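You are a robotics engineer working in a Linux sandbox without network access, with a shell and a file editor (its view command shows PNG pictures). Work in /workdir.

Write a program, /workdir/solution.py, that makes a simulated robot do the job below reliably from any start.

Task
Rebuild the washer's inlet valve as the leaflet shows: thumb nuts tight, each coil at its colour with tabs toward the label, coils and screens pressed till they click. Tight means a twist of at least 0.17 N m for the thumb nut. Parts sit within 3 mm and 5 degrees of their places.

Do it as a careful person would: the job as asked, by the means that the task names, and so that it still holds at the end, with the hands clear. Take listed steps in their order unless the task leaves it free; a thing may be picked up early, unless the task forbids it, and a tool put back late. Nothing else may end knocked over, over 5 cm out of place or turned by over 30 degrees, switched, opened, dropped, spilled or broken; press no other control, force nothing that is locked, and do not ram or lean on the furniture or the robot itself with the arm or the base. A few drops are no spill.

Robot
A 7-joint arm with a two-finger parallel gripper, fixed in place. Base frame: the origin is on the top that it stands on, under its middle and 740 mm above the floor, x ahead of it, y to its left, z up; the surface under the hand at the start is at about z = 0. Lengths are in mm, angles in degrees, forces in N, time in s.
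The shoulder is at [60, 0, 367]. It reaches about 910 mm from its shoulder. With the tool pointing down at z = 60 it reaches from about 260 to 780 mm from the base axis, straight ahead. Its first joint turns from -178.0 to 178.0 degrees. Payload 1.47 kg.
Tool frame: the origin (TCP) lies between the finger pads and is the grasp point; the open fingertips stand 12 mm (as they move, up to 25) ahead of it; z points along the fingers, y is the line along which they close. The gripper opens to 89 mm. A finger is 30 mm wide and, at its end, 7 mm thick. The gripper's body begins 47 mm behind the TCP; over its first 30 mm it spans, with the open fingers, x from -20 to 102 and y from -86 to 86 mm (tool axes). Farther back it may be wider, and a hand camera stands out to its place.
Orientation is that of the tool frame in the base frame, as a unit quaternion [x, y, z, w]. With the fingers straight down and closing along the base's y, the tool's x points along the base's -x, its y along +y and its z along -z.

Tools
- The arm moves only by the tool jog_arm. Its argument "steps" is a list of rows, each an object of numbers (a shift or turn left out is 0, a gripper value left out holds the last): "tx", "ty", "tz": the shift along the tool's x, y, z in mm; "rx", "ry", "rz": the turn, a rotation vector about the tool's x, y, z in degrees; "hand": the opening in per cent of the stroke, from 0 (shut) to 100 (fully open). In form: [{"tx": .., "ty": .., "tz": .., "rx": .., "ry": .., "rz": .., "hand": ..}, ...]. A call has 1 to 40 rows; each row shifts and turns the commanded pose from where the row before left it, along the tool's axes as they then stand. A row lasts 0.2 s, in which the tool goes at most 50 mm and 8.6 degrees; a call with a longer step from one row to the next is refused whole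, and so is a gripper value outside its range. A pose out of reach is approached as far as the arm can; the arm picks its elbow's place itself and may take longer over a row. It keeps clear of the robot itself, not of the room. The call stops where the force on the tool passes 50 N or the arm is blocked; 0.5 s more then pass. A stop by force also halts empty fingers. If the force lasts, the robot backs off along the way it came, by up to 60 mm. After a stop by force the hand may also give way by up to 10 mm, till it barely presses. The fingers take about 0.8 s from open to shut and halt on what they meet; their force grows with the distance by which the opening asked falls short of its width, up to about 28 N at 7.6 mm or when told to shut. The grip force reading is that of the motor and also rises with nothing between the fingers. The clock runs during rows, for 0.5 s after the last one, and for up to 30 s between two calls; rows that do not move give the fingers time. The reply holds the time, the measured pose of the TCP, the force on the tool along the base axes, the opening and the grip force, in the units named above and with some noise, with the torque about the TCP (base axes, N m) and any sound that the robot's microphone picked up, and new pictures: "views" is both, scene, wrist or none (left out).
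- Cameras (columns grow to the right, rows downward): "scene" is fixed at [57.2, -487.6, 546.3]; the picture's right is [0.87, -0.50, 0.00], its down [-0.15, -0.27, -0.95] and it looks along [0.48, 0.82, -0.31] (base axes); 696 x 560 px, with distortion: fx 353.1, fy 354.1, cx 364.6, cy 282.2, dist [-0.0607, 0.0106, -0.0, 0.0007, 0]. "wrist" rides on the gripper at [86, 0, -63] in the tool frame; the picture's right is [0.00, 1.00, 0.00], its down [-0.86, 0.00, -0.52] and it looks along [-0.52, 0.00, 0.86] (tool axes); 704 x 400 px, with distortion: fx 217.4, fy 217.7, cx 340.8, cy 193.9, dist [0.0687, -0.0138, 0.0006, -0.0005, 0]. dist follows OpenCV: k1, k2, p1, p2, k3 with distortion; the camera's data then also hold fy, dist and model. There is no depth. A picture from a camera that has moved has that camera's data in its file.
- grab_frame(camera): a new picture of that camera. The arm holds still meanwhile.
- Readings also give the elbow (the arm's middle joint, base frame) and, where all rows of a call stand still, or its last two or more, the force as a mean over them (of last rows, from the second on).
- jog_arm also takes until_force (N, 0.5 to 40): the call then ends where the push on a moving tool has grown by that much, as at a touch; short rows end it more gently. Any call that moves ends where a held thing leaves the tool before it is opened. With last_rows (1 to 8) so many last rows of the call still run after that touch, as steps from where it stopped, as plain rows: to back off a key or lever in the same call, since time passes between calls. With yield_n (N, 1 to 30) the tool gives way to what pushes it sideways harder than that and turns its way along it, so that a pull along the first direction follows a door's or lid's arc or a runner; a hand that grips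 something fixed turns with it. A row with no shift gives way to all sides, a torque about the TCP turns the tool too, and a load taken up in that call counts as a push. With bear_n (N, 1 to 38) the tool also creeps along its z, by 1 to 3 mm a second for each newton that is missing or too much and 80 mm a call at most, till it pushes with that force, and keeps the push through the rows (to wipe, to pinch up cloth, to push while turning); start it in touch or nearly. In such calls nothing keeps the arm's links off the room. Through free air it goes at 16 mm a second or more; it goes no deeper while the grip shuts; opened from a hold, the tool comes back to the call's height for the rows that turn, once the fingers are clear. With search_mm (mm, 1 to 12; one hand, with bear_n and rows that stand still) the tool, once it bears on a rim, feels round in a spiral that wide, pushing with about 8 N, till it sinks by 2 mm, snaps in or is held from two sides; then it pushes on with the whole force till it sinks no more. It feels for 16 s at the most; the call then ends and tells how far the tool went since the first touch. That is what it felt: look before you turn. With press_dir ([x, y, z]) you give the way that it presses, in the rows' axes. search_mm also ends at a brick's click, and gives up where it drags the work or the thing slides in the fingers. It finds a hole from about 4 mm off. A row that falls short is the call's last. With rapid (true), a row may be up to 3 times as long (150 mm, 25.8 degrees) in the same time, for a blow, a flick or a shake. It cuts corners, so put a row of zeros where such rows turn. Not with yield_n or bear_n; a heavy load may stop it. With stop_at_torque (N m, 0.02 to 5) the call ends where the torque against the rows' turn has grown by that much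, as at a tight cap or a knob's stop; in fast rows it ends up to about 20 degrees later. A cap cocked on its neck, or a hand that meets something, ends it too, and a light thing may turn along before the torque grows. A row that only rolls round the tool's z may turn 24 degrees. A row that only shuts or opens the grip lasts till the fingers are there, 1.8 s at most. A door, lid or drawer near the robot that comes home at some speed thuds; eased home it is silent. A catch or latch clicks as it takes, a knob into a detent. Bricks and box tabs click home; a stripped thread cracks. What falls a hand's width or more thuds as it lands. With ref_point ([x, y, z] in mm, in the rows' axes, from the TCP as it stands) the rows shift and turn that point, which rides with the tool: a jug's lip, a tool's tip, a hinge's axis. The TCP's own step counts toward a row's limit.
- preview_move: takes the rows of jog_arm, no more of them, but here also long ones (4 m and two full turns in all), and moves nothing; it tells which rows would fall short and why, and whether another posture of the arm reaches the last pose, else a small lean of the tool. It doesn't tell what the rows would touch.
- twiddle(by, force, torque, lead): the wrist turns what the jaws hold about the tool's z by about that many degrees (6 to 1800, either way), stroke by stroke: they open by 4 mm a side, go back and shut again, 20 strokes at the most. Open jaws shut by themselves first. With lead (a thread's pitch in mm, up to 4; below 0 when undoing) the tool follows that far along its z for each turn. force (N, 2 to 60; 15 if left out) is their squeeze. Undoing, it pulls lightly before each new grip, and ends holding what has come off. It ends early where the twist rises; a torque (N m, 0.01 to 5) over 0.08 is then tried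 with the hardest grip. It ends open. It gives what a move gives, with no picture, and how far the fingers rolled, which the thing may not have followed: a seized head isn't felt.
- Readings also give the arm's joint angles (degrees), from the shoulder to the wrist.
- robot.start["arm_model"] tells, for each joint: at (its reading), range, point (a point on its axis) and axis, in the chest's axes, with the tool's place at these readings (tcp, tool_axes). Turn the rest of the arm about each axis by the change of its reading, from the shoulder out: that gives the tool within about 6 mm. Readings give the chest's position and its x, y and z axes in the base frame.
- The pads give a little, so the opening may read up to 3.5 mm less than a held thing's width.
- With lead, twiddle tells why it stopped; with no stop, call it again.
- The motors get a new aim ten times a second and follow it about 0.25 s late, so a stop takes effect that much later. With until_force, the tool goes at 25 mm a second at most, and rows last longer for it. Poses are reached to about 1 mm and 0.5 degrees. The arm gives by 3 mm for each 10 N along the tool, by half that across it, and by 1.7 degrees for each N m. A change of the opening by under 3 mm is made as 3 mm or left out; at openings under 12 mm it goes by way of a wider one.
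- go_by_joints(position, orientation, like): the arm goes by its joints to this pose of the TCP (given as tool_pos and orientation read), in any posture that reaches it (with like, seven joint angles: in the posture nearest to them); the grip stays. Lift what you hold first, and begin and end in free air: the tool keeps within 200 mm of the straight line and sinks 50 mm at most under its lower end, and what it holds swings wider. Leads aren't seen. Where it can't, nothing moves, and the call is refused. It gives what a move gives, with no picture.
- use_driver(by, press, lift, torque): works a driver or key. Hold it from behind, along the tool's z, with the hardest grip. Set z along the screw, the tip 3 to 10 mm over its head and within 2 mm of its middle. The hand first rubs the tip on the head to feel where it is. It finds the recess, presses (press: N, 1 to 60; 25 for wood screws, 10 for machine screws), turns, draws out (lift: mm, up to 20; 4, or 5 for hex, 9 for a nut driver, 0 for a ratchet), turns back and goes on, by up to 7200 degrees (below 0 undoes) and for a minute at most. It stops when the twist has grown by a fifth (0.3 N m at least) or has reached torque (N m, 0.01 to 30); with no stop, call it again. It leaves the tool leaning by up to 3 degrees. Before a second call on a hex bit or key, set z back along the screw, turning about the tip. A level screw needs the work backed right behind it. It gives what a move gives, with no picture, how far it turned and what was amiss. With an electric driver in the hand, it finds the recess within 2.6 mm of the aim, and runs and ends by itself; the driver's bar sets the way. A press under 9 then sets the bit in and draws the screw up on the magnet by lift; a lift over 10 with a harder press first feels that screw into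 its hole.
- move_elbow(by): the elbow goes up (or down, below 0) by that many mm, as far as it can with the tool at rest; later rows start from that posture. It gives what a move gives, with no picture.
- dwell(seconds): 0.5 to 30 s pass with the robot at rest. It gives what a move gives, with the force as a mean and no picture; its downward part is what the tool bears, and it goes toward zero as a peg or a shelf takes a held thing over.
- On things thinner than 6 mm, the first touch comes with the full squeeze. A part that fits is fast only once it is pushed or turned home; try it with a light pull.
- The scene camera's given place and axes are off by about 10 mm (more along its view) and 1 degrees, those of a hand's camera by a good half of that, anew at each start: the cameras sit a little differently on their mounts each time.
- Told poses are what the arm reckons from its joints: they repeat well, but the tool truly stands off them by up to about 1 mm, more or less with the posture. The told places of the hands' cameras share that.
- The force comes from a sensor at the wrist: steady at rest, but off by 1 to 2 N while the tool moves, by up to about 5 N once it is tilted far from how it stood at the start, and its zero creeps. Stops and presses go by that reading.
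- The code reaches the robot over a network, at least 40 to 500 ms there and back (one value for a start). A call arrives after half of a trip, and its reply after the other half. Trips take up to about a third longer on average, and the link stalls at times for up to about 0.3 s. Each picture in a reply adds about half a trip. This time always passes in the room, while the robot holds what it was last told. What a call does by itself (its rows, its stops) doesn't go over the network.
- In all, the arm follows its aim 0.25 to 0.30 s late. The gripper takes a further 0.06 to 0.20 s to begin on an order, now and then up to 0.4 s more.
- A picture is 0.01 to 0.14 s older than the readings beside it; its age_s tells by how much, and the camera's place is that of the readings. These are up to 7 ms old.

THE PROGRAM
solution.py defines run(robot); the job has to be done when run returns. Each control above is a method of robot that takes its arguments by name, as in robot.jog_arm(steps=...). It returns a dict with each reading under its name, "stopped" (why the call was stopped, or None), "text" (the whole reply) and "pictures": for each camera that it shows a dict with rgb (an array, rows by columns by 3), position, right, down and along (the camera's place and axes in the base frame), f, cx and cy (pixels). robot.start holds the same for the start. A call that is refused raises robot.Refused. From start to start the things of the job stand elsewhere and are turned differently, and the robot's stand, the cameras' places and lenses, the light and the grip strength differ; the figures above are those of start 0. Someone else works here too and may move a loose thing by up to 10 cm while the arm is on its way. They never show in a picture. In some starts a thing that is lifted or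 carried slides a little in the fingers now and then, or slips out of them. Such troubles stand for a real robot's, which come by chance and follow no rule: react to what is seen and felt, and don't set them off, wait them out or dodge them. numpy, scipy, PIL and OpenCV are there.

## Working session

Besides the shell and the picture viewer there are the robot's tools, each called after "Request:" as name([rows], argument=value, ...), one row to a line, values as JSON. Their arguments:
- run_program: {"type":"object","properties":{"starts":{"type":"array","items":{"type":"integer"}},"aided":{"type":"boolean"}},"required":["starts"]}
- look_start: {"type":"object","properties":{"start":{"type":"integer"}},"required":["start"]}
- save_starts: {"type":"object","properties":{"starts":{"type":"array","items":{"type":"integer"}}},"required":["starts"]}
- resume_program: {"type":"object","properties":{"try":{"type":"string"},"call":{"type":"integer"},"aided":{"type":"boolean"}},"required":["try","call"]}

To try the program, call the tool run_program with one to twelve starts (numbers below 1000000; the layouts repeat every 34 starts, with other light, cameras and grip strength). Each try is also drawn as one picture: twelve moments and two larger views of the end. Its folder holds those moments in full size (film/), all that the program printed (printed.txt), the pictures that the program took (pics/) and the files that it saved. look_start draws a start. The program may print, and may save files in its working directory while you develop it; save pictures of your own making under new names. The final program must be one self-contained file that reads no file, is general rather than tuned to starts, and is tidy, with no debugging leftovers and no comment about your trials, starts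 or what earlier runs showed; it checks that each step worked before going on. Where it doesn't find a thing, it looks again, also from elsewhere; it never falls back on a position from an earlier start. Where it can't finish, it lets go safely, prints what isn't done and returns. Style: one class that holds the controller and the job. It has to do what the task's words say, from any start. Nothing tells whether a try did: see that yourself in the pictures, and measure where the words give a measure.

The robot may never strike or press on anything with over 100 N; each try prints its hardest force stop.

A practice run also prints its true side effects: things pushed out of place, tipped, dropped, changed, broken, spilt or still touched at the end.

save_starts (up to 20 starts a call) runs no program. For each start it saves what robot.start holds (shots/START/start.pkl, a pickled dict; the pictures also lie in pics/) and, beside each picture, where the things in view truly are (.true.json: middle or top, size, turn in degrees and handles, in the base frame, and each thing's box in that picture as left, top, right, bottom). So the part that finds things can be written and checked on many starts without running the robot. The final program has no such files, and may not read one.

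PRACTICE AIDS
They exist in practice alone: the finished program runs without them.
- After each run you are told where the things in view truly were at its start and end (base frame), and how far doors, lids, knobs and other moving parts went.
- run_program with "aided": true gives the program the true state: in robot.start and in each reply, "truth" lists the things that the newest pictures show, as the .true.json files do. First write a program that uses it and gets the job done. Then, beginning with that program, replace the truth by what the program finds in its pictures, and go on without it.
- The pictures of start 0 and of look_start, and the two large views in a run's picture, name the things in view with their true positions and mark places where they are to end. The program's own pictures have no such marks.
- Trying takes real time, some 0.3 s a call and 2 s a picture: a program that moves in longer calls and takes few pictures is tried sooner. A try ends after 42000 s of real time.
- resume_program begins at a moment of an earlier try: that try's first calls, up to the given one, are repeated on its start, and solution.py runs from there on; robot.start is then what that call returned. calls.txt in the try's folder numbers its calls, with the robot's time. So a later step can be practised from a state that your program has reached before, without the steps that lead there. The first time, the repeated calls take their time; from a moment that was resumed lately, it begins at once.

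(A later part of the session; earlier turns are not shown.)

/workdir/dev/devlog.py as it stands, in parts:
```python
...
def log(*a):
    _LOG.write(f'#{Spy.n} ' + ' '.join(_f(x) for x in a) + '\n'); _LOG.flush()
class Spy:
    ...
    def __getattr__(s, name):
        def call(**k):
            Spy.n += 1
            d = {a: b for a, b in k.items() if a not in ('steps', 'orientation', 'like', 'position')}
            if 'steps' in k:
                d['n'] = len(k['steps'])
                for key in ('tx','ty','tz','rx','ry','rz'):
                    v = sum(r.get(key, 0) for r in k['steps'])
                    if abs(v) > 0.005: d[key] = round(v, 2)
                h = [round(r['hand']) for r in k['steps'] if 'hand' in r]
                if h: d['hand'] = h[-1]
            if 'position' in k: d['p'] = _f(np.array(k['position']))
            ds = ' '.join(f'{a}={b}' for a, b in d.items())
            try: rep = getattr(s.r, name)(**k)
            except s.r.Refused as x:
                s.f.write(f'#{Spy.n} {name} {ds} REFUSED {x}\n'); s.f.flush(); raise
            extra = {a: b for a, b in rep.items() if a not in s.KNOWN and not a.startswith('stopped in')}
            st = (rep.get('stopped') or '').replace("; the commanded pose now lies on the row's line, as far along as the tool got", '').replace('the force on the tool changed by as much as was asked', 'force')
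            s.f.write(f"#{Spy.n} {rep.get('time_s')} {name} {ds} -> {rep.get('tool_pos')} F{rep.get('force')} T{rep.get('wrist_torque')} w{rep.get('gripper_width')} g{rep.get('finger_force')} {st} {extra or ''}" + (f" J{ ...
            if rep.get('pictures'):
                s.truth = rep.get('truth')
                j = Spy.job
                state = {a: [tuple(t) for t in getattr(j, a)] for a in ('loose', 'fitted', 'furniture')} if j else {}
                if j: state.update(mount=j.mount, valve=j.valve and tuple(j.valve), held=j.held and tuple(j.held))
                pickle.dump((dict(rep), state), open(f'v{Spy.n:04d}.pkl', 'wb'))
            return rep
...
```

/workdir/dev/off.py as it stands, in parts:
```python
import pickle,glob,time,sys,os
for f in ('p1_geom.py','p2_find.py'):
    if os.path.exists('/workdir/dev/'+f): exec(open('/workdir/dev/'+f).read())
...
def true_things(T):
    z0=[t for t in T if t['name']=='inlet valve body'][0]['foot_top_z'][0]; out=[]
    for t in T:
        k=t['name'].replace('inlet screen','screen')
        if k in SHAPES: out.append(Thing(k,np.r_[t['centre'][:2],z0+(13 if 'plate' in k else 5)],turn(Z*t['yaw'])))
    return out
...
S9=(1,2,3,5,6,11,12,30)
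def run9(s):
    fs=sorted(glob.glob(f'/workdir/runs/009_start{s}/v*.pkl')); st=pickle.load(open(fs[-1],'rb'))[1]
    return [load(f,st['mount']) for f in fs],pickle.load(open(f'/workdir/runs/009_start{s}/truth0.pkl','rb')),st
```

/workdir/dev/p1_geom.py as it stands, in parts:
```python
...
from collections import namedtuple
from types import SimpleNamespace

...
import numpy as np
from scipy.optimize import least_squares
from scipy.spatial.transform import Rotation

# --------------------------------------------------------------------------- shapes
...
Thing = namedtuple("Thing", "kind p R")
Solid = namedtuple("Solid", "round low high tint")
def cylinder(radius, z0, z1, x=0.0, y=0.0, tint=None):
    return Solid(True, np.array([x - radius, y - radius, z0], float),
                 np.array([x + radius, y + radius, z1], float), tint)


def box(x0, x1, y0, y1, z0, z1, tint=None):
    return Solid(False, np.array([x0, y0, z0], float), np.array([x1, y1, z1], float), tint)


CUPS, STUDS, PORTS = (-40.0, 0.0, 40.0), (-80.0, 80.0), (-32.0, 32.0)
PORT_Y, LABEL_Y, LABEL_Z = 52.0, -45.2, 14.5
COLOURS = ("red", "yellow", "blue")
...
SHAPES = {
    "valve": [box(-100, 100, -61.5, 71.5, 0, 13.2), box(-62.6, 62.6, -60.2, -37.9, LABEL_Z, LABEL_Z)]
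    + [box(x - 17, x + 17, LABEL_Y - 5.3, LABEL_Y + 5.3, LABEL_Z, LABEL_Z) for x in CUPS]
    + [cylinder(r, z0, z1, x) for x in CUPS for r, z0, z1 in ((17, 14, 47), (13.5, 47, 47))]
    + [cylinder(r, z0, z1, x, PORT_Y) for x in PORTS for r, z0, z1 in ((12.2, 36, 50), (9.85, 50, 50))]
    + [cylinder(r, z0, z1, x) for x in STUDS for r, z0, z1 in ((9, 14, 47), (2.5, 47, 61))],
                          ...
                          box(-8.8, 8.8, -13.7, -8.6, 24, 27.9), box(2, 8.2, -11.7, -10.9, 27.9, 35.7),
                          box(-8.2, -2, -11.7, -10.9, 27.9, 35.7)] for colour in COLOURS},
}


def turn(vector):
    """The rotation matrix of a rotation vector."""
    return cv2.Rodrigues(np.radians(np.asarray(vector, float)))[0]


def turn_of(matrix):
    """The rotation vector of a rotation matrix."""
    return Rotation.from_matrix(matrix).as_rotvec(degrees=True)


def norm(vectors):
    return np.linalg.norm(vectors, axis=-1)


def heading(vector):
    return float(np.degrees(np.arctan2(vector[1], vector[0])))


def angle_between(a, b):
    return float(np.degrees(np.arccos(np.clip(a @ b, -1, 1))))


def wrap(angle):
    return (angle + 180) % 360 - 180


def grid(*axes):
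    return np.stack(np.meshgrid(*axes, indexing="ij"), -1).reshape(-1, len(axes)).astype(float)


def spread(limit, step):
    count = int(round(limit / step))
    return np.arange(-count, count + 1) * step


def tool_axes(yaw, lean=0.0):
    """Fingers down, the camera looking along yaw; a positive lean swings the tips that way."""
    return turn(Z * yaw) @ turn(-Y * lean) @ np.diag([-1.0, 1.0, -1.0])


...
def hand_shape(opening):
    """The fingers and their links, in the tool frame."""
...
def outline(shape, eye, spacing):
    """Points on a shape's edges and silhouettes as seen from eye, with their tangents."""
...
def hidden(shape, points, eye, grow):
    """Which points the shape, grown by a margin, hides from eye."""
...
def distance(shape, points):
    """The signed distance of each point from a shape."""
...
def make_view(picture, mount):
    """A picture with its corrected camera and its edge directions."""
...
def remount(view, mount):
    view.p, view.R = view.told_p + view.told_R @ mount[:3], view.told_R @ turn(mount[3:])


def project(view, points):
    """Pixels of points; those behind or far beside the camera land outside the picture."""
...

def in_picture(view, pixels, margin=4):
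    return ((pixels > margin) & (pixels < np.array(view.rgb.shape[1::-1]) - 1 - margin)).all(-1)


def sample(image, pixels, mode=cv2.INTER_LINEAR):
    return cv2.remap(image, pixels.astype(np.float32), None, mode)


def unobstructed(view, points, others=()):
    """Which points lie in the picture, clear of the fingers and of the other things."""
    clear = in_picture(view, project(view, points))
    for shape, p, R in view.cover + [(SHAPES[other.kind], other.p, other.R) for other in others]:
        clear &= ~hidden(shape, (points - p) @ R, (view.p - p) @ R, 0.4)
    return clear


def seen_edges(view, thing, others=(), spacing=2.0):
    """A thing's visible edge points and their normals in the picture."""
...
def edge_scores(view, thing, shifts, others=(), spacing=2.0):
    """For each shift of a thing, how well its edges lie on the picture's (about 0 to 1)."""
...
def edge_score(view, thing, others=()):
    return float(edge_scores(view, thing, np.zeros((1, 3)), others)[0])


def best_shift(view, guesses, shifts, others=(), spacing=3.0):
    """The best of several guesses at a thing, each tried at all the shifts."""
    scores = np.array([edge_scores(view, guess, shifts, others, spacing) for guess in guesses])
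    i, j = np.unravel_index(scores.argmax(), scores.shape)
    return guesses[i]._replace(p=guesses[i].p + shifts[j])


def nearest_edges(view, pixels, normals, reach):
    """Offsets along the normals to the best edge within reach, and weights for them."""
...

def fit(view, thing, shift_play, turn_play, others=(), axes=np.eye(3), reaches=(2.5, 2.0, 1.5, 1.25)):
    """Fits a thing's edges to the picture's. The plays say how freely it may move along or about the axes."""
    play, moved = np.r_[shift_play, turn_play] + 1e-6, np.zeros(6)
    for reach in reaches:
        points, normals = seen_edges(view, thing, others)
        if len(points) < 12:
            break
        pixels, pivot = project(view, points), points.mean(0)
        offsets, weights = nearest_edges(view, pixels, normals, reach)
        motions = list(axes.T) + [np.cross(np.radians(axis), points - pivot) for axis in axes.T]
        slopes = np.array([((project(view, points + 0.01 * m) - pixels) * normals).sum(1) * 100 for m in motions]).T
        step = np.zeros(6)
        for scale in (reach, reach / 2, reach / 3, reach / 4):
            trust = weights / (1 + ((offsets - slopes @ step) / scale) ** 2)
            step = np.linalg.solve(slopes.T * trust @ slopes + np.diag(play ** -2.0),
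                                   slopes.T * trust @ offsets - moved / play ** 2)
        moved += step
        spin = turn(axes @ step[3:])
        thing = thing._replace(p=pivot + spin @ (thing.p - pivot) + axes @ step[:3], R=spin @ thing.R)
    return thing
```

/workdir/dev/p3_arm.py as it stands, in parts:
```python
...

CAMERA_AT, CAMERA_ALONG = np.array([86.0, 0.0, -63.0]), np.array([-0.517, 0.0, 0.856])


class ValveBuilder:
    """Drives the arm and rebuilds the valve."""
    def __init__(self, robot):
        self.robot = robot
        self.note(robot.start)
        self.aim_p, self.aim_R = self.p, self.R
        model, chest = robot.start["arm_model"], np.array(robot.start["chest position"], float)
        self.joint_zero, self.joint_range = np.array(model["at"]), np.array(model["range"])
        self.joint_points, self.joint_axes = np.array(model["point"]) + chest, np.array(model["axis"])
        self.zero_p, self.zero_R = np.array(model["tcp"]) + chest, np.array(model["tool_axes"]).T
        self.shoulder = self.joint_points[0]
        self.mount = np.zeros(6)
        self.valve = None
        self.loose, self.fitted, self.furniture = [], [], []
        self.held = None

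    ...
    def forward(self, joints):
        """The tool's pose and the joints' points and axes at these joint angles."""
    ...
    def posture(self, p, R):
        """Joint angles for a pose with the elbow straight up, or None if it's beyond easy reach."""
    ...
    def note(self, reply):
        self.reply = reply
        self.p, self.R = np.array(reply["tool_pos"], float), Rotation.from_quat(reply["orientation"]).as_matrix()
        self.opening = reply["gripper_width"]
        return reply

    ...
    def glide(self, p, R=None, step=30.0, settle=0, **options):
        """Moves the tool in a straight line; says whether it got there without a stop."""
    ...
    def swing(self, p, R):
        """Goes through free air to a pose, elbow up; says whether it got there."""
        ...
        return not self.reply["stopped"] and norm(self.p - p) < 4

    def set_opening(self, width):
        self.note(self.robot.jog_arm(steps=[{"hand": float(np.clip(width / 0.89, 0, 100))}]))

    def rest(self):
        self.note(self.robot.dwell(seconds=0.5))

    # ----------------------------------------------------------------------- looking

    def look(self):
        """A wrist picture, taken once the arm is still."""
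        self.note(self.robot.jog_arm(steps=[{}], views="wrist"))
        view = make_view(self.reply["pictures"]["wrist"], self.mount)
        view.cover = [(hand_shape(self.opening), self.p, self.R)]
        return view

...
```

View /tmp/m.png

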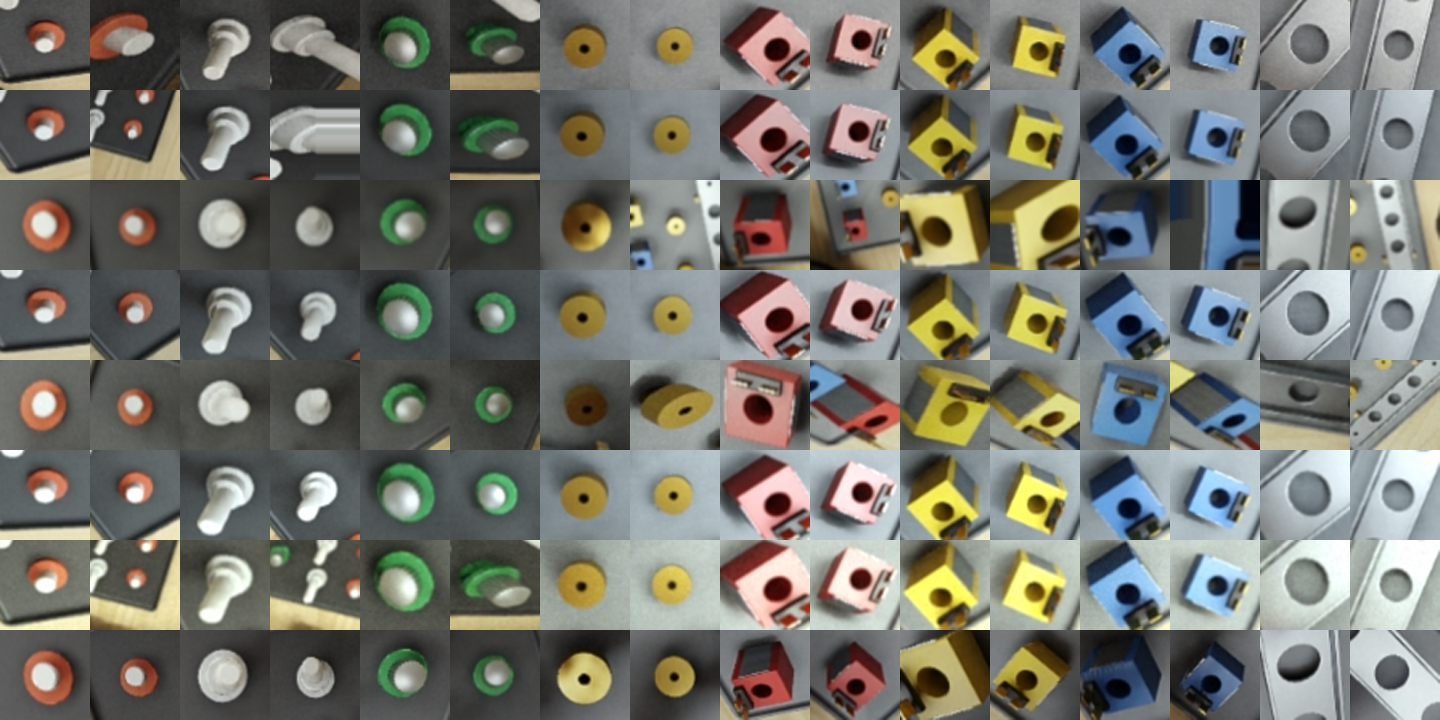

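```bash
cd /workdir/dev && cat > /tmp/a.py <<'E'
exec(open('/workdir/dev/off.py').read())
import collections
def surf(solid):
    middle, half = (solid.low + solid.high) / 2, (solid.high - solid.low) / 2
    a=np.radians(np.arange(15,360,30)); ring=np.c_[np.cos(a),np.sin(a)]
    if not solid.round: ring/=np.abs(ring).max(1)[:,None]
    return middle+half*np.vstack([np.c_[ring*r,0*a+z] for r,z in ((.82,1),(1,0),(.82,-1))])
D=collections.defaultdict(list); E=collections.defaultdict(list)
for s in S9:
    vs,T,st=run9(s); TT=true_things(T); V=Thing(*st['valve'])
    for v in vs:
        hsv=cv2.cvtColor(v.rgb/255,cv2.COLOR_RGB2HSV)
        for x,c in zip(CUPS,COLOURS):
            P=V.p+grid(x+spread(10,5),LABEL_Y+spread(2,2),[LABEL_Z])@V.R.T
            ok=unobstructed(v,P)&~hidden(SHAPES['valve'],(P-V.p)@V.R,(v.p-V.p)@V.R,0)
            if ok.all(): D['label '+c,norm(v.p-V.p)>330].append(cv2.cvtColor(np.median(sample(v.rgb,project(v,P)[None]),1)[None]/255,cv2.COLOR_RGB2HSV)[0,0])
        for t in TT:
            if not unobstructed(v,t.p+grid([-12,12],[-12,12],[0,25]),[V]).all() or angle_between(Z,(v.p-t.p)/norm(v.p-t.p))>45: continue
            t=fit(v,best_shift(v,[t],grid(spread(3,1),spread(3,1),[0])),[3,3,.15],[0,0,2]); far=norm(v.p-t.p)>330
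            E[t.kind,far].append(edge_score(v,t))
            for so in SHAPES[t.kind]:
                if so.tint:
                    P=surf(so); P=P[~hidden(SHAPES[t.kind],P,(v.p-t.p)@t.R,-.25)]@t.R.T+t.p
                    D[t.kind+' '+so.tint,far].append(cv2.cvtColor(np.median(sample(v.rgb,project(v,P)[None]),1)[None]/255,cv2.COLOR_RGB2HSV)[0,0])
for k in sorted(D):
    a=np.array(D[k]); a[:,0]=(a[:,0]+60)%360-60
    print(k,len(a),'H',np.percentile(a[:,0],[0,5,50,95,100]).round(),'S',np.percentile(a[:,1],[0,5,50,100]),'V',np.percentile(a[:,2],[0,5,50,100]))
for k in sorted(E): print(k,len(E[k]),np.percentile(E[k],[0,5,25,50,100]))
E
python3 /tmp/a.py
```

```text
('blue coil blue', np.False_) 14 H [203. 205. 211. 219. 223.] S [0.35 0.37 0.42 0.52] V [0.36 0.38 0.78 0.99]
('blue coil blue', np.True_) 19 H [185. 203. 213. 220. 225.] S [0.1  0.17 0.25 0.33] V [0.51 0.53 0.74 0.92]
('diaphragm orange', np.False_) 44 H [10. 12. 17. 22. 24.] S [0.45 0.48 0.56 0.69] V [0.49 0.51 0.6  0.79]
('diaphragm orange', np.True_) 69 H [10. 12. 16. 21. 23.] S [0.4  0.43 0.52 0.59] V [0.46 0.47 0.56 0.75]
('diaphragm white', np.False_) 44 H [ 17.  21.  37.  94. 184.] S [0.01 0.01 0.05 0.14] V [0.64 0.72 0.81 0.96]
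('diaphragm white', np.True_) 69 H [ 8. 14. 22. 31. 35.] S [0.05 0.06 0.12 0.2 ] V [0.61 0.65 0.78 0.96]
('guide tube white', np.False_) 123 H [ 40.  46.  91. 179. 186.] S [0.01 0.02 0.04 0.1 ] V [0.48 0.54 0.7  0.96]
('guide tube white', np.True_) 195 H [ 42.  48.  89. 173. 191.] S [0.01 0.02 0.04 0.08] V [0.48 0.57 0.7  0.99]
('label blue', np.False_) 53 H [203. 206. 210. 213. 214.] S [0.38 0.41 0.53 0.7 ] V [0.51 0.57 0.77 1.  ]
('label blue', np.True_) 27 H [205. 206. 210. 211. 212.] S [0.33 0.37 0.5  0.61] V [0.63 0.66 0.72 0.93]
('label red', np.False_) 51 H [2. 2. 4. 7. 9.] S [0.44 0.45 0.67 0.78] V [0.63 0.69 0.79 1.  ]
('label red', np.True_) 25 H [2. 3. 4. 8. 9.] S [0.38 0.42 0.57 0.75] V [0.69 0.7  0.76 0.95]
('label yellow', np.False_) 52 H [52. 53. 57. 60. 60.] S [0.3  0.41 0.59 0.77] V [0.69 0.74 0.86 1.  ]
('label yellow', np.True_) 25 H [54. 54. 58. 60. 60.] S [0.36 0.37 0.5  0.63] V [0.79 0.79 0.87 0.99]
('red coil red', np.False_) 12 H [-5. -4.  2. 18. 21.] S [0.12 0.13 0.2  0.39] V [0.52 0.68 0.86 1.  ]
('red coil red', np.True_) 14 H [-0.  1.  4.  8. 12.] S [0.25 0.26 0.4  0.5 ] V [0.48 0.51 0.69 0.91]
('screen green', np.False_) 27 H [125. 125. 131. 141. 142.] S [0.35 0.36 0.41 0.57] V [0.33 0.35 0.46 0.72]
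('screen green', np.True_) 38 H [116. 120. 129. 140. 142.] S [0.3  0.32 0.39 0.46] V [0.33 0.35 0.41 0.54]
('thumb nut brass', np.False_) 29 H [33. 37. 47. 67. 82.] S [0.   0.04 0.52 0.78] V [0.27 0.4  0.7  1.  ]
('thumb nut brass', np.True_) 38 H [47. 47. 55. 68. 79.] S [0.01 0.01 0.24 0.49] V [0.65 0.67 0.9  0.99]
('yellow coil yellow', np.False_) 19 H [50. 50. 54. 60. 60.] S [0.34 0.41 0.58 0.68] V [0.67 0.68 0.83 1.  ]
('yellow coil yellow', np.True_) 22 H [49. 50. 53. 61. 62.] S [0.15 0.16 0.24 0.38] V [0.7  0.73 0.81 0.97]
('blue coil', np.False_) 14 [0.53 0.53 0.59 0.63 0.74]
('blue coil', np.True_) 19 [0.33 0.34 0.4  0.45 0.62]
('diaphragm', np.False_) 44 [0.74 0.75 0.78 0.84 0.95]
('diaphragm', np.True_) 69 [0.66 0.75 0.83 0.86 0.94]
('guide tube', np.False_) 41 [0.46 0.49 0.56 0.64 0.8 ]
('guide tube', np.True_) 65 [0.51 0.57 0.62 0.64 0.73]
('red coil', np.False_) 12 [0.56 0.57 0.6  0.63 0.71]
('red coil', np.True_) 14 [0.46 0.47 0.52 0.6  0.67]
('retainer plate', np.False_) 14 [0.67 0.68 0.71 0.74 0.81]
('retainer plate', np.True_) 19 [0.57 0.64 0.78 0.81 0.89]
('screen', np.False_) 27 [0.66 0.69 0.75 0.79 0.9 ]
('screen', np.True_) 38 [0.45 0.67 0.73 0.78 0.87]
('thumb nut', np.False_) 29 [0.76 0.76 0.8  0.88 0.96]
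('thumb nut', np.True_) 38 [0.57 0.63 0.67 0.7  0.83]
('yellow coil', np.False_) 19 [0.63 0.64 0.67 0.69 0.8 ]
('yellow coil', np.True_) 22 [0.23 0.3  0.36 0.46 0.56]
```

```bash
cd /workdir/dev && python3 - <<'E'
s=open('p1_geom.py').read()
s=s.replace('''from scipy.optimize import least_squares
''','''from scipy.optimize import least_squares
from scipy.spatial import cKDTree
''').replace('''from types import''','''from itertools import permutations, product
from types import''')
s=s.replace('''27.9, 35.7)] for colour in COLOURS},
}
''','''27.9, 35.7)] for colour in COLOURS},
}
# A shape's core is what looks the same however the shape is turned about its axis.
SHAPES.update({kind + " core": [solid for solid in shape if solid.round and not (solid.low + solid.high)[:2].any()]
               for kind, shape in SHAPES.items()})

# Each tint's hue, how far from it a hue may lie, and the least saturation.
TINTS = {"red": (2, 20, 0.1), "orange": (17, 14, 0.3), "yellow": (56, 10, 0.2), "green": (131, 35, 0.2),
         "blue": (211, 25, 0.2), "brass": (48, 25, 0.1)}
''')
s=s.replace('''def in_picture(view''','''def rays(view, pixels):
    """The directions in which pixels look, scaled to a depth of one."""
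    matrix = np.array([[view.focal[0], 0, view.centre[0]], [0, view.focal[1], view.centre[1]], [0, 0, 1]])
    flat = cv2.undistortPoints(np.asarray(pixels, float).reshape(-1, 1, 2), matrix, view.dist)[:, 0]
    return np.c_[flat, np.ones(len(flat))] @ view.R.T


def in_picture(view''')
a=s.index('def fit(')
s=s[:a]+'''def fit(views, thing, shift_play, turn_play, others=(), axes=np.eye(3), reaches=(2.5, 2.0, 1.5, 1.25)):
    """Fits a thing's edges to the pictures'. The plays say how freely it may move along or about the axes."""
    play, moved = np.r_[shift_play, turn_play] + 1e-6, np.zeros(6)
    for reach in reaches:
        pivot, rows = middle_of(thing), [np.zeros((0, 8))]
        for view in views:
            points, normals = seen_edges(view, thing, others)
            if len(points) >= 12:
                pixels = project(view, points)
                motions = list(axes.T) + [np.cross(np.radians(axis), points - pivot) for axis in axes.T]
                slopes = [((project(view, points + 0.01 * m) - pixels) * normals).sum(1) * 100 for m in motions]
                rows.append(np.array([*slopes, *nearest_edges(view, pixels, normals, reach)]).T)
        rows = np.vstack(rows)
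        slopes, offsets, weights, step = rows[:, :6], rows[:, 6], rows[:, 7], np.zeros(6)
        for scale in (reach, reach / 2, reach / 3, reach / 4):
            trust = weights / (1 + ((offsets - slopes @ step) / scale) ** 2)
            step = np.linalg.solve(slopes.T * trust @ slopes + np.diag(play ** -2.0),
                                   slopes.T * trust @ offsets - moved / play ** 2)
        moved += step
        thing = spun(thing, axes @ step[3:])
        thing = thing._replace(p=thing.p + axes @ step[:3])
    return thing


'''
s=s.replace('''def tool_axes(''','''def bounds(kind):
    return np.min([solid.low for solid in SHAPES[kind]], 0), np.max([solid.high for solid in SHAPES[kind]], 0)


def middle_of(thing):
    return thing.p + thing.R @ np.mean(bounds(thing.kind), 0)


def spun(thing, vector):
    """The thing turned about its middle."""
    pivot, spin = middle_of(thing), turn(vector)
    return Thing(thing.kind, pivot + spin @ (thing.p - pivot), spin @ thing.R)


def placed(thing, p, R):
    """A thing given in a frame at p with axes R, in the base frame."""
    return Thing(thing.kind, p + R @ thing.p, R @ thing.R)


def relative(thing, p, R):
    """A thing as seen from a frame at p with axes R."""
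    return Thing(thing.kind, (thing.p - p) @ R, R.T @ thing.R)


def tool_axes(''')
open('p1_geom.py','w').write(s)
E
cat > p2_find.py <<'E'
# --------------------------------------------------------------------------- finding things

def has_tint(colours, tint, saturation=0.0):
    """Which pixels of an image have that tint."""
    hue, chroma, value = np.moveaxis(cv2.cvtColor(np.float32(colours) / 255, cv2.COLOR_RGB2HSV), -1, 0)
    if tint == "white":
        return (chroma < 0.2) & (value > 0.38)
    middle, width, least = TINTS[tint]
    glare = (value > 0.85) & (tint == "brass")
    return (np.abs(wrap(hue - middle)) < width) & (chroma > max(least, saturation)) | glare


def tint_score(view, thing, others=()):
    """The share of a thing's visible surface that has the right tint, for the tint that fares worst."""
    shape, matches = SHAPES[thing.kind], {}
    angles = np.radians(np.arange(15, 360, 30))
    for solid in (solid for solid in shape if solid.tint):
        ring = np.c_[np.cos(angles), np.sin(angles)]
        ring /= 1 if solid.round else np.abs(ring).max(1)[:, None]
        points = np.vstack([np.c_[ring * r, 0 * angles + z] for r, z in ((0.8, 1), (1, 0), (0.8, -1))])
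        points = (solid.low + solid.high + points * (solid.high - solid.low)) / 2
        points = points[~hidden(shape, points, (view.p - thing.p) @ thing.R, -0.25)] @ thing.R.T + thing.p
        points = points[unobstructed(view, points, others)]
        if len(points):
            found = has_tint(sample(view.rgb, project(view, points)[None]), solid.tint)[0]
            matches.setdefault(solid.tint, []).extend(found)
    return min((np.mean(found) for found in matches.values()), default=1.0)


def likeness(view, thing, others=()):
    """How well a thing's edges and tints match the picture (about 0 to 1)."""
    return edge_score(view, thing, others) * min(1.0, tint_score(view, thing, others) / 0.5)


def blobs(view, tint, level):
    """The middles of the well saturated patches of a tint, taken to lie at that height."""
    _, _, stats, middles = cv2.connectedComponentsWithStats(np.uint8(has_tint(view.rgb, tint, 0.27)))
    directions = rays(view, middles)[1:][stats[1:, cv2.CC_STAT_AREA] > 8]
    return [view.p + ray * (level - view.p[2]) / ray[2] for ray in directions if ray[2] < -0.3]


def sight_axes(view, point):
    """Axes whose z is the line of sight to a point."""
    along = (point - view.p) / norm(point - view.p)
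    right = np.cross(view.R[:, 1], along)
    right /= norm(right)
    return np.array([right, np.cross(along, right), along]).T


def match_valve(view, guess, span, yaw_span, fitted=(), others=()):
    """The valve fitted to a picture, searched for within span of a guess, and its score."""
    def around(valve):
        return [placed(part, valve.p, valve.R) for part in fitted] + list(others)

    axes, step = sight_axes(view, guess.p), max(1.5, norm(guess.p - view.p) / 110)
    for shifts, yaws in ((grid(spread(span, step), spread(span, step), spread(span, 3 * step)), spread(yaw_span, 2)),
                         (grid(spread(1, 0.5), spread(1, 0.5), spread(2, 1)) * step, spread(1, 1))):
        guess = best_shift(view, [spun(guess, Z * yaw) for yaw in yaws], shifts @ axes.T, around(guess), 5.0)
    seen = fit([view], guess, [5, 5, 5], [0.3, 0.3, 2], around(guess), reaches=(2.5, 2, 1.5, 1.25, 1))
    return seen, edge_score(view, seen, around(seen))


def detect_valve(view, level, fitted=(), others=()):
    """The likeliest valve in a picture and its score, starting from the red and blue on its label."""
    guesses = []
    for red, blue in product(blobs(view, "red", level + LABEL_Z), blobs(view, "blue", level + LABEL_Z)):
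        for red_x, blue_x in permutations(CUPS, 2):
            scale = abs(blue_x - red_x) / max(norm(blue - red), 1)
            if abs(scale - 1) < 0.15:
                R = turn(Z * heading((blue - red) * (blue_x - red_x)))
                guesses.append(Thing("valve", (red + blue) / 2 - R @ [(red_x + blue_x) / 2, LABEL_Y, LABEL_Z], R))
    return max((match_valve(view, guess, 16, 4, fitted, others) for guess in guesses),
               key=lambda match: match[1], default=(None, 0.0))


def detect(view, kind, centre, radius, others=()):
    """Upright parts of a kind that may stand within radius of centre, at its height, with their likeness."""
    tile, peaks, found = grid(spread(15, 1.5), spread(15, 1.5), [0]), [], []
    spots = centre + grid(spread(radius, 30), spread(radius, 30), [0])
    for spot in spots[(norm(spots - centre) <= radius + 15) & in_picture(view, project(view, spots), 12)]:
        scores = edge_scores(view, Thing(kind + " core", spot, np.eye(3)), tile)
        peak = Thing(kind, spot + tile[scores.argmax()], np.eye(3))
        if scores.max() > 0.3 and tint_score(view, peak) > 0.25:
            peaks.append((scores.max(), peak))
    yaws = range(0, 180, 3) if "plate" in kind else range(0, 360, 6) if "coil" in kind else [0]
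    for _, peak in sorted(peaks, key=lambda item: -item[0])[:12]:
        thing = best_shift(view, [spun(peak, Z * yaw) for yaw in yaws], grid(spread(1, 1), spread(1, 1), [0]))
        thing = fit([view], thing, [2, 2, 0], [0, 0, 3 * (len(yaws) > 1)], others, reaches=(2, 1.5))
        found.append((likeness(view, thing, others), thing))
    return found


def stereo_points(first, *shifted):
    """Points on the edges in a picture, placed by pictures from beside it that look the same way."""
    rows, columns = np.nonzero(cv2.Canny(np.uint8(first.rgb), 40, 80))
    pixels = np.c_[columns, rows][::len(rows) // 9000 + 1, None].astype(float)
    points = first.p + rays(first, pixels)[:, None] / np.linspace(1e-5, 1 / 170, 120)[:, None]
    cost = 0
    for view in shifted:
        seen = project(view, points)
        for offset in grid(spread(3, 1.5), spread(3, 1.5)):
            cost = cost + np.abs(sample(view.rgb, seen + offset) - sample(first.rgb, pixels + offset)) @ np.ones(3)
    best = cost.argmin(1)
    rival = np.where(np.abs(np.arange(cost.shape[1]) - best[:, None]) > 4, cost, np.inf).min(1)
    return points[np.arange(len(points)), best][cost.min(1) < 0.6 * rival]


E
sed -i 's/^for f in (.p1_geom.py.,.p2_find.py.):/for f in ("p1_geom.py","p2_find.py"):/' off.py
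cat > /tmp/a.py <<'E'
exec(open('/workdir/dev/off.py').read())
for s in S9:
    vs,T,st=run9(s); TT=true_things(T); V=Thing(*st['valve'])
    out=[]
    for v in vs[:3]:
        remount(v,np.zeros(6)); t0=time.time(); g,sc=detect_valve(v,0)
        out.append('%.2f %s %.1fs'%(sc,g and (np.round(g.p-V.p),round(turn_of(g.R@V.R.T)[2])),time.time()-t0)); remount(v,st['mount'])
    print(s,out)
    v=vs[2]
    for k in ('diaphragm','guide tube','screen','thumb nut','red coil','yellow coil','blue coil','retainer plate'):
        t0=time.time(); F=detect(v,k,V.p+Z*(13 if 'plate' in k else 5),400); good=[];bad=[]
        for sc,t in F:
            if distance(SHAPES['valve'],((t.p-V.p)@V.R)[None])[0]<5: continue
            n=min(TT,key=lambda u:norm(u.p-t.p))
            if norm(n.p-t.p)<5 and n.kind==k: good.append('%.2f'%sc+('/%d'%turn_of(t.R@n.R.T)[2] if 'coil' in k or 'plate' in k else ''))
            elif sc>.35: bad.append('%.2f%s'%(sc,n.kind[:4] if norm(n.p-t.p)<20 else ''))
        print('   ',k,' '.join(good),'| bad',' '.join(sorted(bad)[::-1][:4]),'%.1fs'%(time.time()-t0))
E
python3 /tmp/a.py
```

```text
1 ['0.58 (array([-3.,  1.,  0.]), 0) 0.4s', '0.64 (array([-2., -2.,  0.]), 0) 0.6s', '0.67 (array([-2.,  2., -1.]), 0) 0.9s']
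    diaphragm 0.86 0.86 0.81 0.91 0.86 0.81 | bad  1.5s
    guide tube 0.68 0.64 0.62 | bad 0.51thum 0.47 0.42scre 2.1s
    screen 0.80 0.74 | bad  1.6s
    thumb nut 0.80 0.75 0.80 | bad  1.3s
    red coil  | bad  1.5s
    yellow coil 0.62/-177 | bad  0.6s
    blue coil  | bad  0.5s
    retainer plate 0.79/0 | bad 0.47 1.7s
2 ['0.68 (array([4., 2., 5.]), 0) 0.6s', '0.64 (array([-3.,  4.,  6.]), 0) 0.8s', '0.68 (array([4., 3., 5.]), 0) 0.8s']
    diaphragm 0.85 0.85 0.82 0.82 | bad  1.4s
    guide tube 0.65 0.64 0.64 0.64 | bad 0.48 0.45reta 2.1s
    screen 0.76 0.72 0.76 0.72 | bad  1.8s
    thumb nut 0.85 0.77 0.77 | bad 0.45 1.3s
    red coil 0.60/-177 | bad  1.5s
    yellow coil 0.37/177 0.41/179 | bad  0.8s
    blue coil 0.60/176 | bad  0.5s
    retainer plate 0.87/179 | bad 0.78 0.53 1.7s
3 ['0.53 (array([-3., -2.,  5.]), 1) 0.4s', '0.59 (array([ 2., -2.,  5.]), 0) 0.6s', '0.56 (array([-2., -2.,  7.]), 1) 0.9s']
    diaphragm 0.92 0.91 0.90 0.90 | bad  1.4s
    guide tube 0.66 0.66 0.63 | bad 0.48 0.42scre 2.1s
    screen 0.85 0.82 0.82 | bad 0.57scre 1.8s
    thumb nut 0.70 0.73 | bad 0.51yell 0.37 1.3s
    red coil 0.56/-178 | bad 0.44diap 0.39 0.38diap 0.38diap 1.5s
    yellow coil 0.55/-179 | bad  0.9s
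    blue coil 0.53/-179 | bad  0.6s
    retainer plate 0.81/-179 | bad 0.54 0.52 1.8s
5 ['0.65 (array([ 8., -8., 12.]), 0) 1.0s', '0.58 (array([ 7.,  9., 12.]), 0) 0.6s', '0.67 (array([ 9., -6., 13.]), 0) 1.0s']
    diaphragm 0.88 0.82 0.82 0.87 | bad  1.4s
    guide tube 0.64 0.64 0.61 0.63 | bad  2.2s
    screen 0.81 0.81 | bad  1.8s
    thumb nut 0.74 0.71 | bad 0.54 0.38 0.36reta 0.36reta 1.3s
    red coil 0.63/-1 | bad  1.6s
    yellow coil  | bad  1.6s
    blue coil 0.56/178 | bad  0.7s
    retainer plate 0.89/0 0.89/0 | bad 0.82 0.56 1.8s
6 ['0.55 (array([ -7.,  -4., -13.]), 1) 0.2s', '0.63 (array([10., -0., -8.]), 1) 0.4s', '0.59 (array([ -1., -10.,  -8.]), 1) 0.9s']
    diaphragm 0.94 0.91 0.89 0.94 0.88 0.89 0.91 | bad  1.5s
    guide tube 0.70 0.67 0.63 0.67 | bad  2.2s
    screen 0.82 0.73 0.73 | bad 0.40scre 1.7s
    thumb nut 0.63 0.57 0.57 0.57 0.63 0.63 0.57 | bad 0.57yell 1.3s
    red coil  | bad 0.42diap 0.37diap 0.36diap 1.5s
    yellow coil 0.55/-174 0.54/-173 | bad  1.1s
    blue coil  | bad  0.4s
    retainer plate 0.59/-1 | bad 0.40 0.36 1.8s
11 ['0.59 (array([-3.,  3.,  9.]), 0) 0.4s', '0.62 (array([-6., -1., 13.]), 0) 0.8s', '0.66 (array([-1.,  6., 15.]), 0) 1.0s']
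    diaphragm 0.89 0.89 0.85 0.82 0.82 0.78 | bad  1.4s
    guide tube 0.65 0.64 0.64 0.62 0.62 | bad 0.67scre 2.2s
    screen 0.81 0.71 | bad 0.39scre 1.7s
    thumb nut 0.84 0.75 | bad 0.54 1.3s
    red coil 0.63/-177 | bad 0.49 1.5s
    yellow coil  | bad  1.4s
    blue coil 0.58/-176 | bad  0.7s
    retainer plate 0.88/0 | bad 0.54 0.53 1.8s
12 ['0.46 (array([ 7.,  5., 13.]), 0) 0.2s', '0.59 (array([-3., 11., 18.]), 0) 0.6s', '0.63 (array([11.,  4., 18.]), 0) 0.6s']
    diaphragm 0.90 0.90 0.85 0.84 0.84 0.84 | bad  1.4s
    guide tube 0.67 0.63 0.62 | bad 0.47 0.40reta 2.1s
    screen 0.77 0.69 | bad 0.39scre 0.37scre 1.7s
    thumb nut 0.82 0.72 | bad 0.70diap 0.70diap 0.69guid 0.47 1.3s
    red coil 0.68/91 | bad  1.5s
    yellow coil  | bad  1.5s
    blue coil  | bad  0.4s
    retainer plate 0.80/0 | bad 0.47 1.8s
30 ['0.64 (array([ 5.,  3., 15.]), 0) 0.8s', '0.66 (array([-4.,  6., 14.]), 0) 0.6s', '0.57 (array([ 5.,  3., 14.]), 0) 0.7s']
    diaphragm 0.89 0.87 0.88 0.88 | bad  1.4s
    guide tube 0.67 0.63 0.59 0.60 | bad 0.50 0.44scre 0.38 2.2s
    screen 0.85 0.81 | bad 0.46scre 0.45 1.7s
    thumb nut 0.73 0.71 0.72 | bad 0.75 0.45 0.37reta 1.3s
    red coil 0.68/0 | bad 0.48 0.41diap 0.41 0.40 1.5s
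    yellow coil 0.55/177 0.55/177 | bad  1.1s
    blue coil 0.63/-1 0.57/-178 | bad  0.6s
    retainer plate 0.80/-179 | bad 0.53 0.53 0.53 1.8s
```

```bash
cd /workdir/dev && cp p3_arm.py p3_old.py && python3 - <<'E'
s=open('p3_old.py').read()
a=s.index('    # ----------------------------------------------------------------------- looking')
s=s[:a]
s=s.replace('''CAMERA_AT, CAMERA_ALONG = np.array([86.0, 0.0, -63.0]), np.array([-0.517, 0.0, 0.856])
''','''WRIST = [cylinder(55, -300, -65), box(62, 104, -20, 20, -125, -46), box(0, 62, -15, 15, -125, -65)]
PLATFORM = [box(-135, 138, -130, 215, 0, 100)]
CARRY_HEIGHT = 150.0
''')
s=s.replace('''        self.mount = np.zeros(6)
        self.valve = None
        self.loose, self.fitted, self.furniture = [], [], []
''','''        camera = robot.start["pictures"]["wrist"]
        self.camera_at, self.camera_along = (camera["position"] - self.p) @ self.R, camera["along"] @ self.R
        self.mount = np.zeros(6)
        self.valve = None
        self.loose, self.fitted, self.tall = [], [], np.zeros((0, 3))
''')
s+='''    # ----------------------------------------------------------------------- keeping clear

    def assembly(self):
        """The valve and the parts that are on it."""
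        return [self.valve] + [placed(part, self.valve.p, self.valve.R) for part in self.fitted]

    def in_hand(self):
        """The held part where it now is, as a list of none or one."""
        return [placed(self.held, self.p, self.R)] if self.held else []

    def obstacles(self, but=None):
        """Points on all that the hand must miss, each with a berth to give it."""
        groups = [(self.tall, 22), (outline(PLATFORM, self.p, 2)[0], 3)]
        for thing in self.loose + (self.assembly() if self.valve else []):
            if thing is not but:
                groups.append((outline(SHAPES[thing.kind], 1e3 * X, 3)[0] @ thing.R.T + thing.p, 0))
        return np.vstack([np.c_[points, np.full(len(points), berth)] for points, berth in groups])

    @staticmethod
    def clearance(obstacles, p, R, opening, load=()):
        """How far the hand at this pose stays from the obstacles, up to 60 mm."""
        local = (obstacles[:, :3] - p) @ R
        near = (norm(local[:, :2]) < 200) & (local[:, 2] < 130)
        gaps = distance(hand_shape(opening) + WRIST + list(load), local[near]) - obstacles[near, 3]
        return gaps.min(initial=60.0)

    def route(self, p, R):
        """Where to leave and where to arrive for a swing to a pose: as low as has room all the way."""
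        obstacles, load, best = self.obstacles(), [], (-np.inf, None)
        if self.held:
            corners = grid(*np.transpose(bounds(self.held.kind))) @ self.held.R.T + self.held.p
            load = [Solid(False, corners.min(0), corners.max(0), None)]
        for height in CARRY_HEIGHT + np.array([0, 40, 90, 150, 220, 290]) + (self.valve.p[2] if self.valve else 0):
            ends = [(at - axes[:, 2] * min(0, at[2] - height) / axes[2, 2], axes)
                    for at, axes in ((self.aim_p, self.aim_R), (p, R))]
            first, last = (self.posture(*end) for end in ends)
            if last is None:
                continue
            way = np.linspace(self.reply["joint angles"] if first is None else first, last, 16)
            room = [self.clearance(obstacles, *self.forward(joints)[:2], self.opening, load) for joints in way]
            if min(room) > 15:
                return ends[0][0], ends[1][0]
            best = max(best, (min(room), (ends[0][0], ends[1][0])), key=lambda item: item[0])
        return best[1] if best[0] > 0 else None

    def travel(self, p, R):
        """Backs out along the tool, swings over and comes in along the tool; says whether it got there."""
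        ends = self.route(p, R) if self.posture(p, R) is not None else None
        if ends is None or (norm(ends[0] - self.aim_p) > 1 and not self.glide(ends[0])):
            return False
        return self.swing(ends[1], R) and (norm(p - ends[1]) < 0.1 or self.glide(p, step=20))

    # ----------------------------------------------------------------------- looking

    def look(self):
        """A wrist picture, taken once the arm is still."""
        self.note(self.robot.jog_arm(steps=[{}], views="wrist"))
        view = make_view(self.reply["pictures"]["wrist"], self.mount)
        view.cover = [(hand_shape(self.opening), self.p, self.R)]
        return view

    def views_of(self, target, stances):
        """Pictures of target from those stances (range, roll, lean) that have room; roll 0 faces the robot."""
        for range_, roll, lean in stances:
            R = tool_axes(heading(self.shoulder - target) + roll, lean)
            p = target - R @ (self.camera_at + range_ * self.camera_along)
            if self.clearance(self.obstacles(), p, R, self.opening) > 16 and self.travel(p, R):
                yield self.look()

    def spot_valve(self):
        """Looks down from high up, farther and farther to both sides, till the valve is seen."""
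        start = heading(self.p - self.shoulder)
        self.glide(np.r_[self.aim_p[:2], 400], step=45)
        for reach, bearing in product((450, 600, 300), (0, -30, 30, -65, 65, -100, 100, -140, 140)):
            target = self.shoulder * [1, 1, 0] + turn(Z * (start + bearing)) @ X * reach
            for view in self.views_of(target, [(500, 0, -22)]):
                valve, score = detect_valve(view, 0)
                log('spot', valve, score)
                if score > 0.42:
                    self.valve = valve
                    return
        raise RuntimeError("the valve is nowhere to be seen")

    def map_surroundings(self):
        """Finds what stands tall around the valve, from pairs of steps aside high above it."""
        sets = []
        for view in self.views_of(self.valve.p, [(540, 0, -22), (540, 115, -22), (540, -115, -22)]):
            sets.append([view])
            origin = self.aim_p
            for axis in view.R.T[:2]:
                self.glide(origin + 50 * axis * np.sign(axis @ (self.shoulder - origin)))
                sets[-1].append(self.look())
        points = np.vstack([stereo_points(*views) for views in sets] + [np.zeros((0, 3))])
        offsets = points - self.valve.p
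        points = points[(offsets[:, 2] > 75) & (offsets[:, 2] < 330) & (norm(offsets[:, :2]) > 110)]
        self.tall = points[cKDTree(points).query_ball_point(points, 18, return_length=True) > 5]
        log('tall', len(sets), len(points), len(self.tall))

    def calibrate(self):
        """Views the valve from several sides to find both its place and the camera's true seat."""
        sightings = []

        def misfit(x):
            errors, R = [x[:3] / 10, x[3:6] / 0.6, x[9:11] / 0.08], turn(x[9:] * [1, 1, 0]) @ turn(Z * x[11])
            for each, seen in sightings:
                remount(each, x[:6])
                seen = placed(seen, each.p, each.R)
                errors += [(seen.p + 40 * seen.R[:, 2] - x[6:9] - 40 * R[:, 2]) / 0.25, turn_of(seen.R @ R.T) / 0.12]
            return np.concatenate(errors)

        stances = [(190, 0, -10), (160, 100, 0), (160, 130, -25), (160, 20, 5), (160, -70, -25), (160, -110, 0),
                   (180, -40, 0), (180, 60, -15), (200, 150, -10), (200, -150, -10), (220, 50, 0), (220, 0, -30)]
        for view in self.views_of(self.valve.p + 45 * Z, stances):
            valve, score = match_valve(view, self.valve, 30 if len(sightings) < 3 else 12, 2)
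            log('match', score, valve)
            if score < 0.45:
                continue
            valve = fit([view], valve, [5, 5, 5], [1, 1, 2], reaches=(2.5, 2, 1.5, 1.25, 1))
            sightings.append((view, relative(valve, view.p, view.R)))
            solved = least_squares(misfit, np.r_[self.mount, valve.p, 0, 0, heading(valve.R[:, 0])],
                                   loss="soft_l1", f_scale=2)
            self.mount, self.valve = solved.x[:6], Thing("valve", solved.x[6:9], turn(Z * solved.x[11]))
            log('calib', edge_score(view, valve), self.mount, self.valve.p, solved.x[9:], np.abs(solved.fun).max())
            if np.abs(solved.fun).max() > 8:
                sightings.pop(int(np.abs(solved.fun[8:]).argmax() // 6))
            elif len(sightings) >= 6:
                break
        if len(sightings) < 4:
            raise RuntimeError("the valve can't be seen well enough from close by")

'''
open('p3_arm.py','w').write(s)
s=open('devlog.py').read()
s=s.replace("('loose', 'fitted', 'furniture')","('loose', 'fitted')").replace("state.update(mount=j.mount,","state.update(tall=j.tall.astype(np.float16), mount=j.mount,")
open('devlog.py','w').write(s)
E
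cat > t3.py <<'E'
def run(robot):
    robot=Spy(robot); b=ValveBuilder(robot); Spy.job=b
    pickle.dump(robot.start.get('truth'),open('truth0.pkl','wb'))
    t=time.process_time(); b.spot_valve(); log(time.process_time()-t); b.map_surroundings(); log(time.process_time()-t)
    b.calibrate(); log(time.process_time()-t)
E
cat p1_geom.py p2_find.py p3_arm.py devlog.py t3.py > ../solution.py; python3 -m pyflakes ../solution.py 2>&1 | head; python3 -c "import sys; sys.path.insert(0,'..'); import solution"; df -h /workdir | tail -1; du -sh ../runs
```

```text
python3.13: No module named pyflakes
/dev/vda        252G  1.9G   80G   3% /
346M	../runs
```

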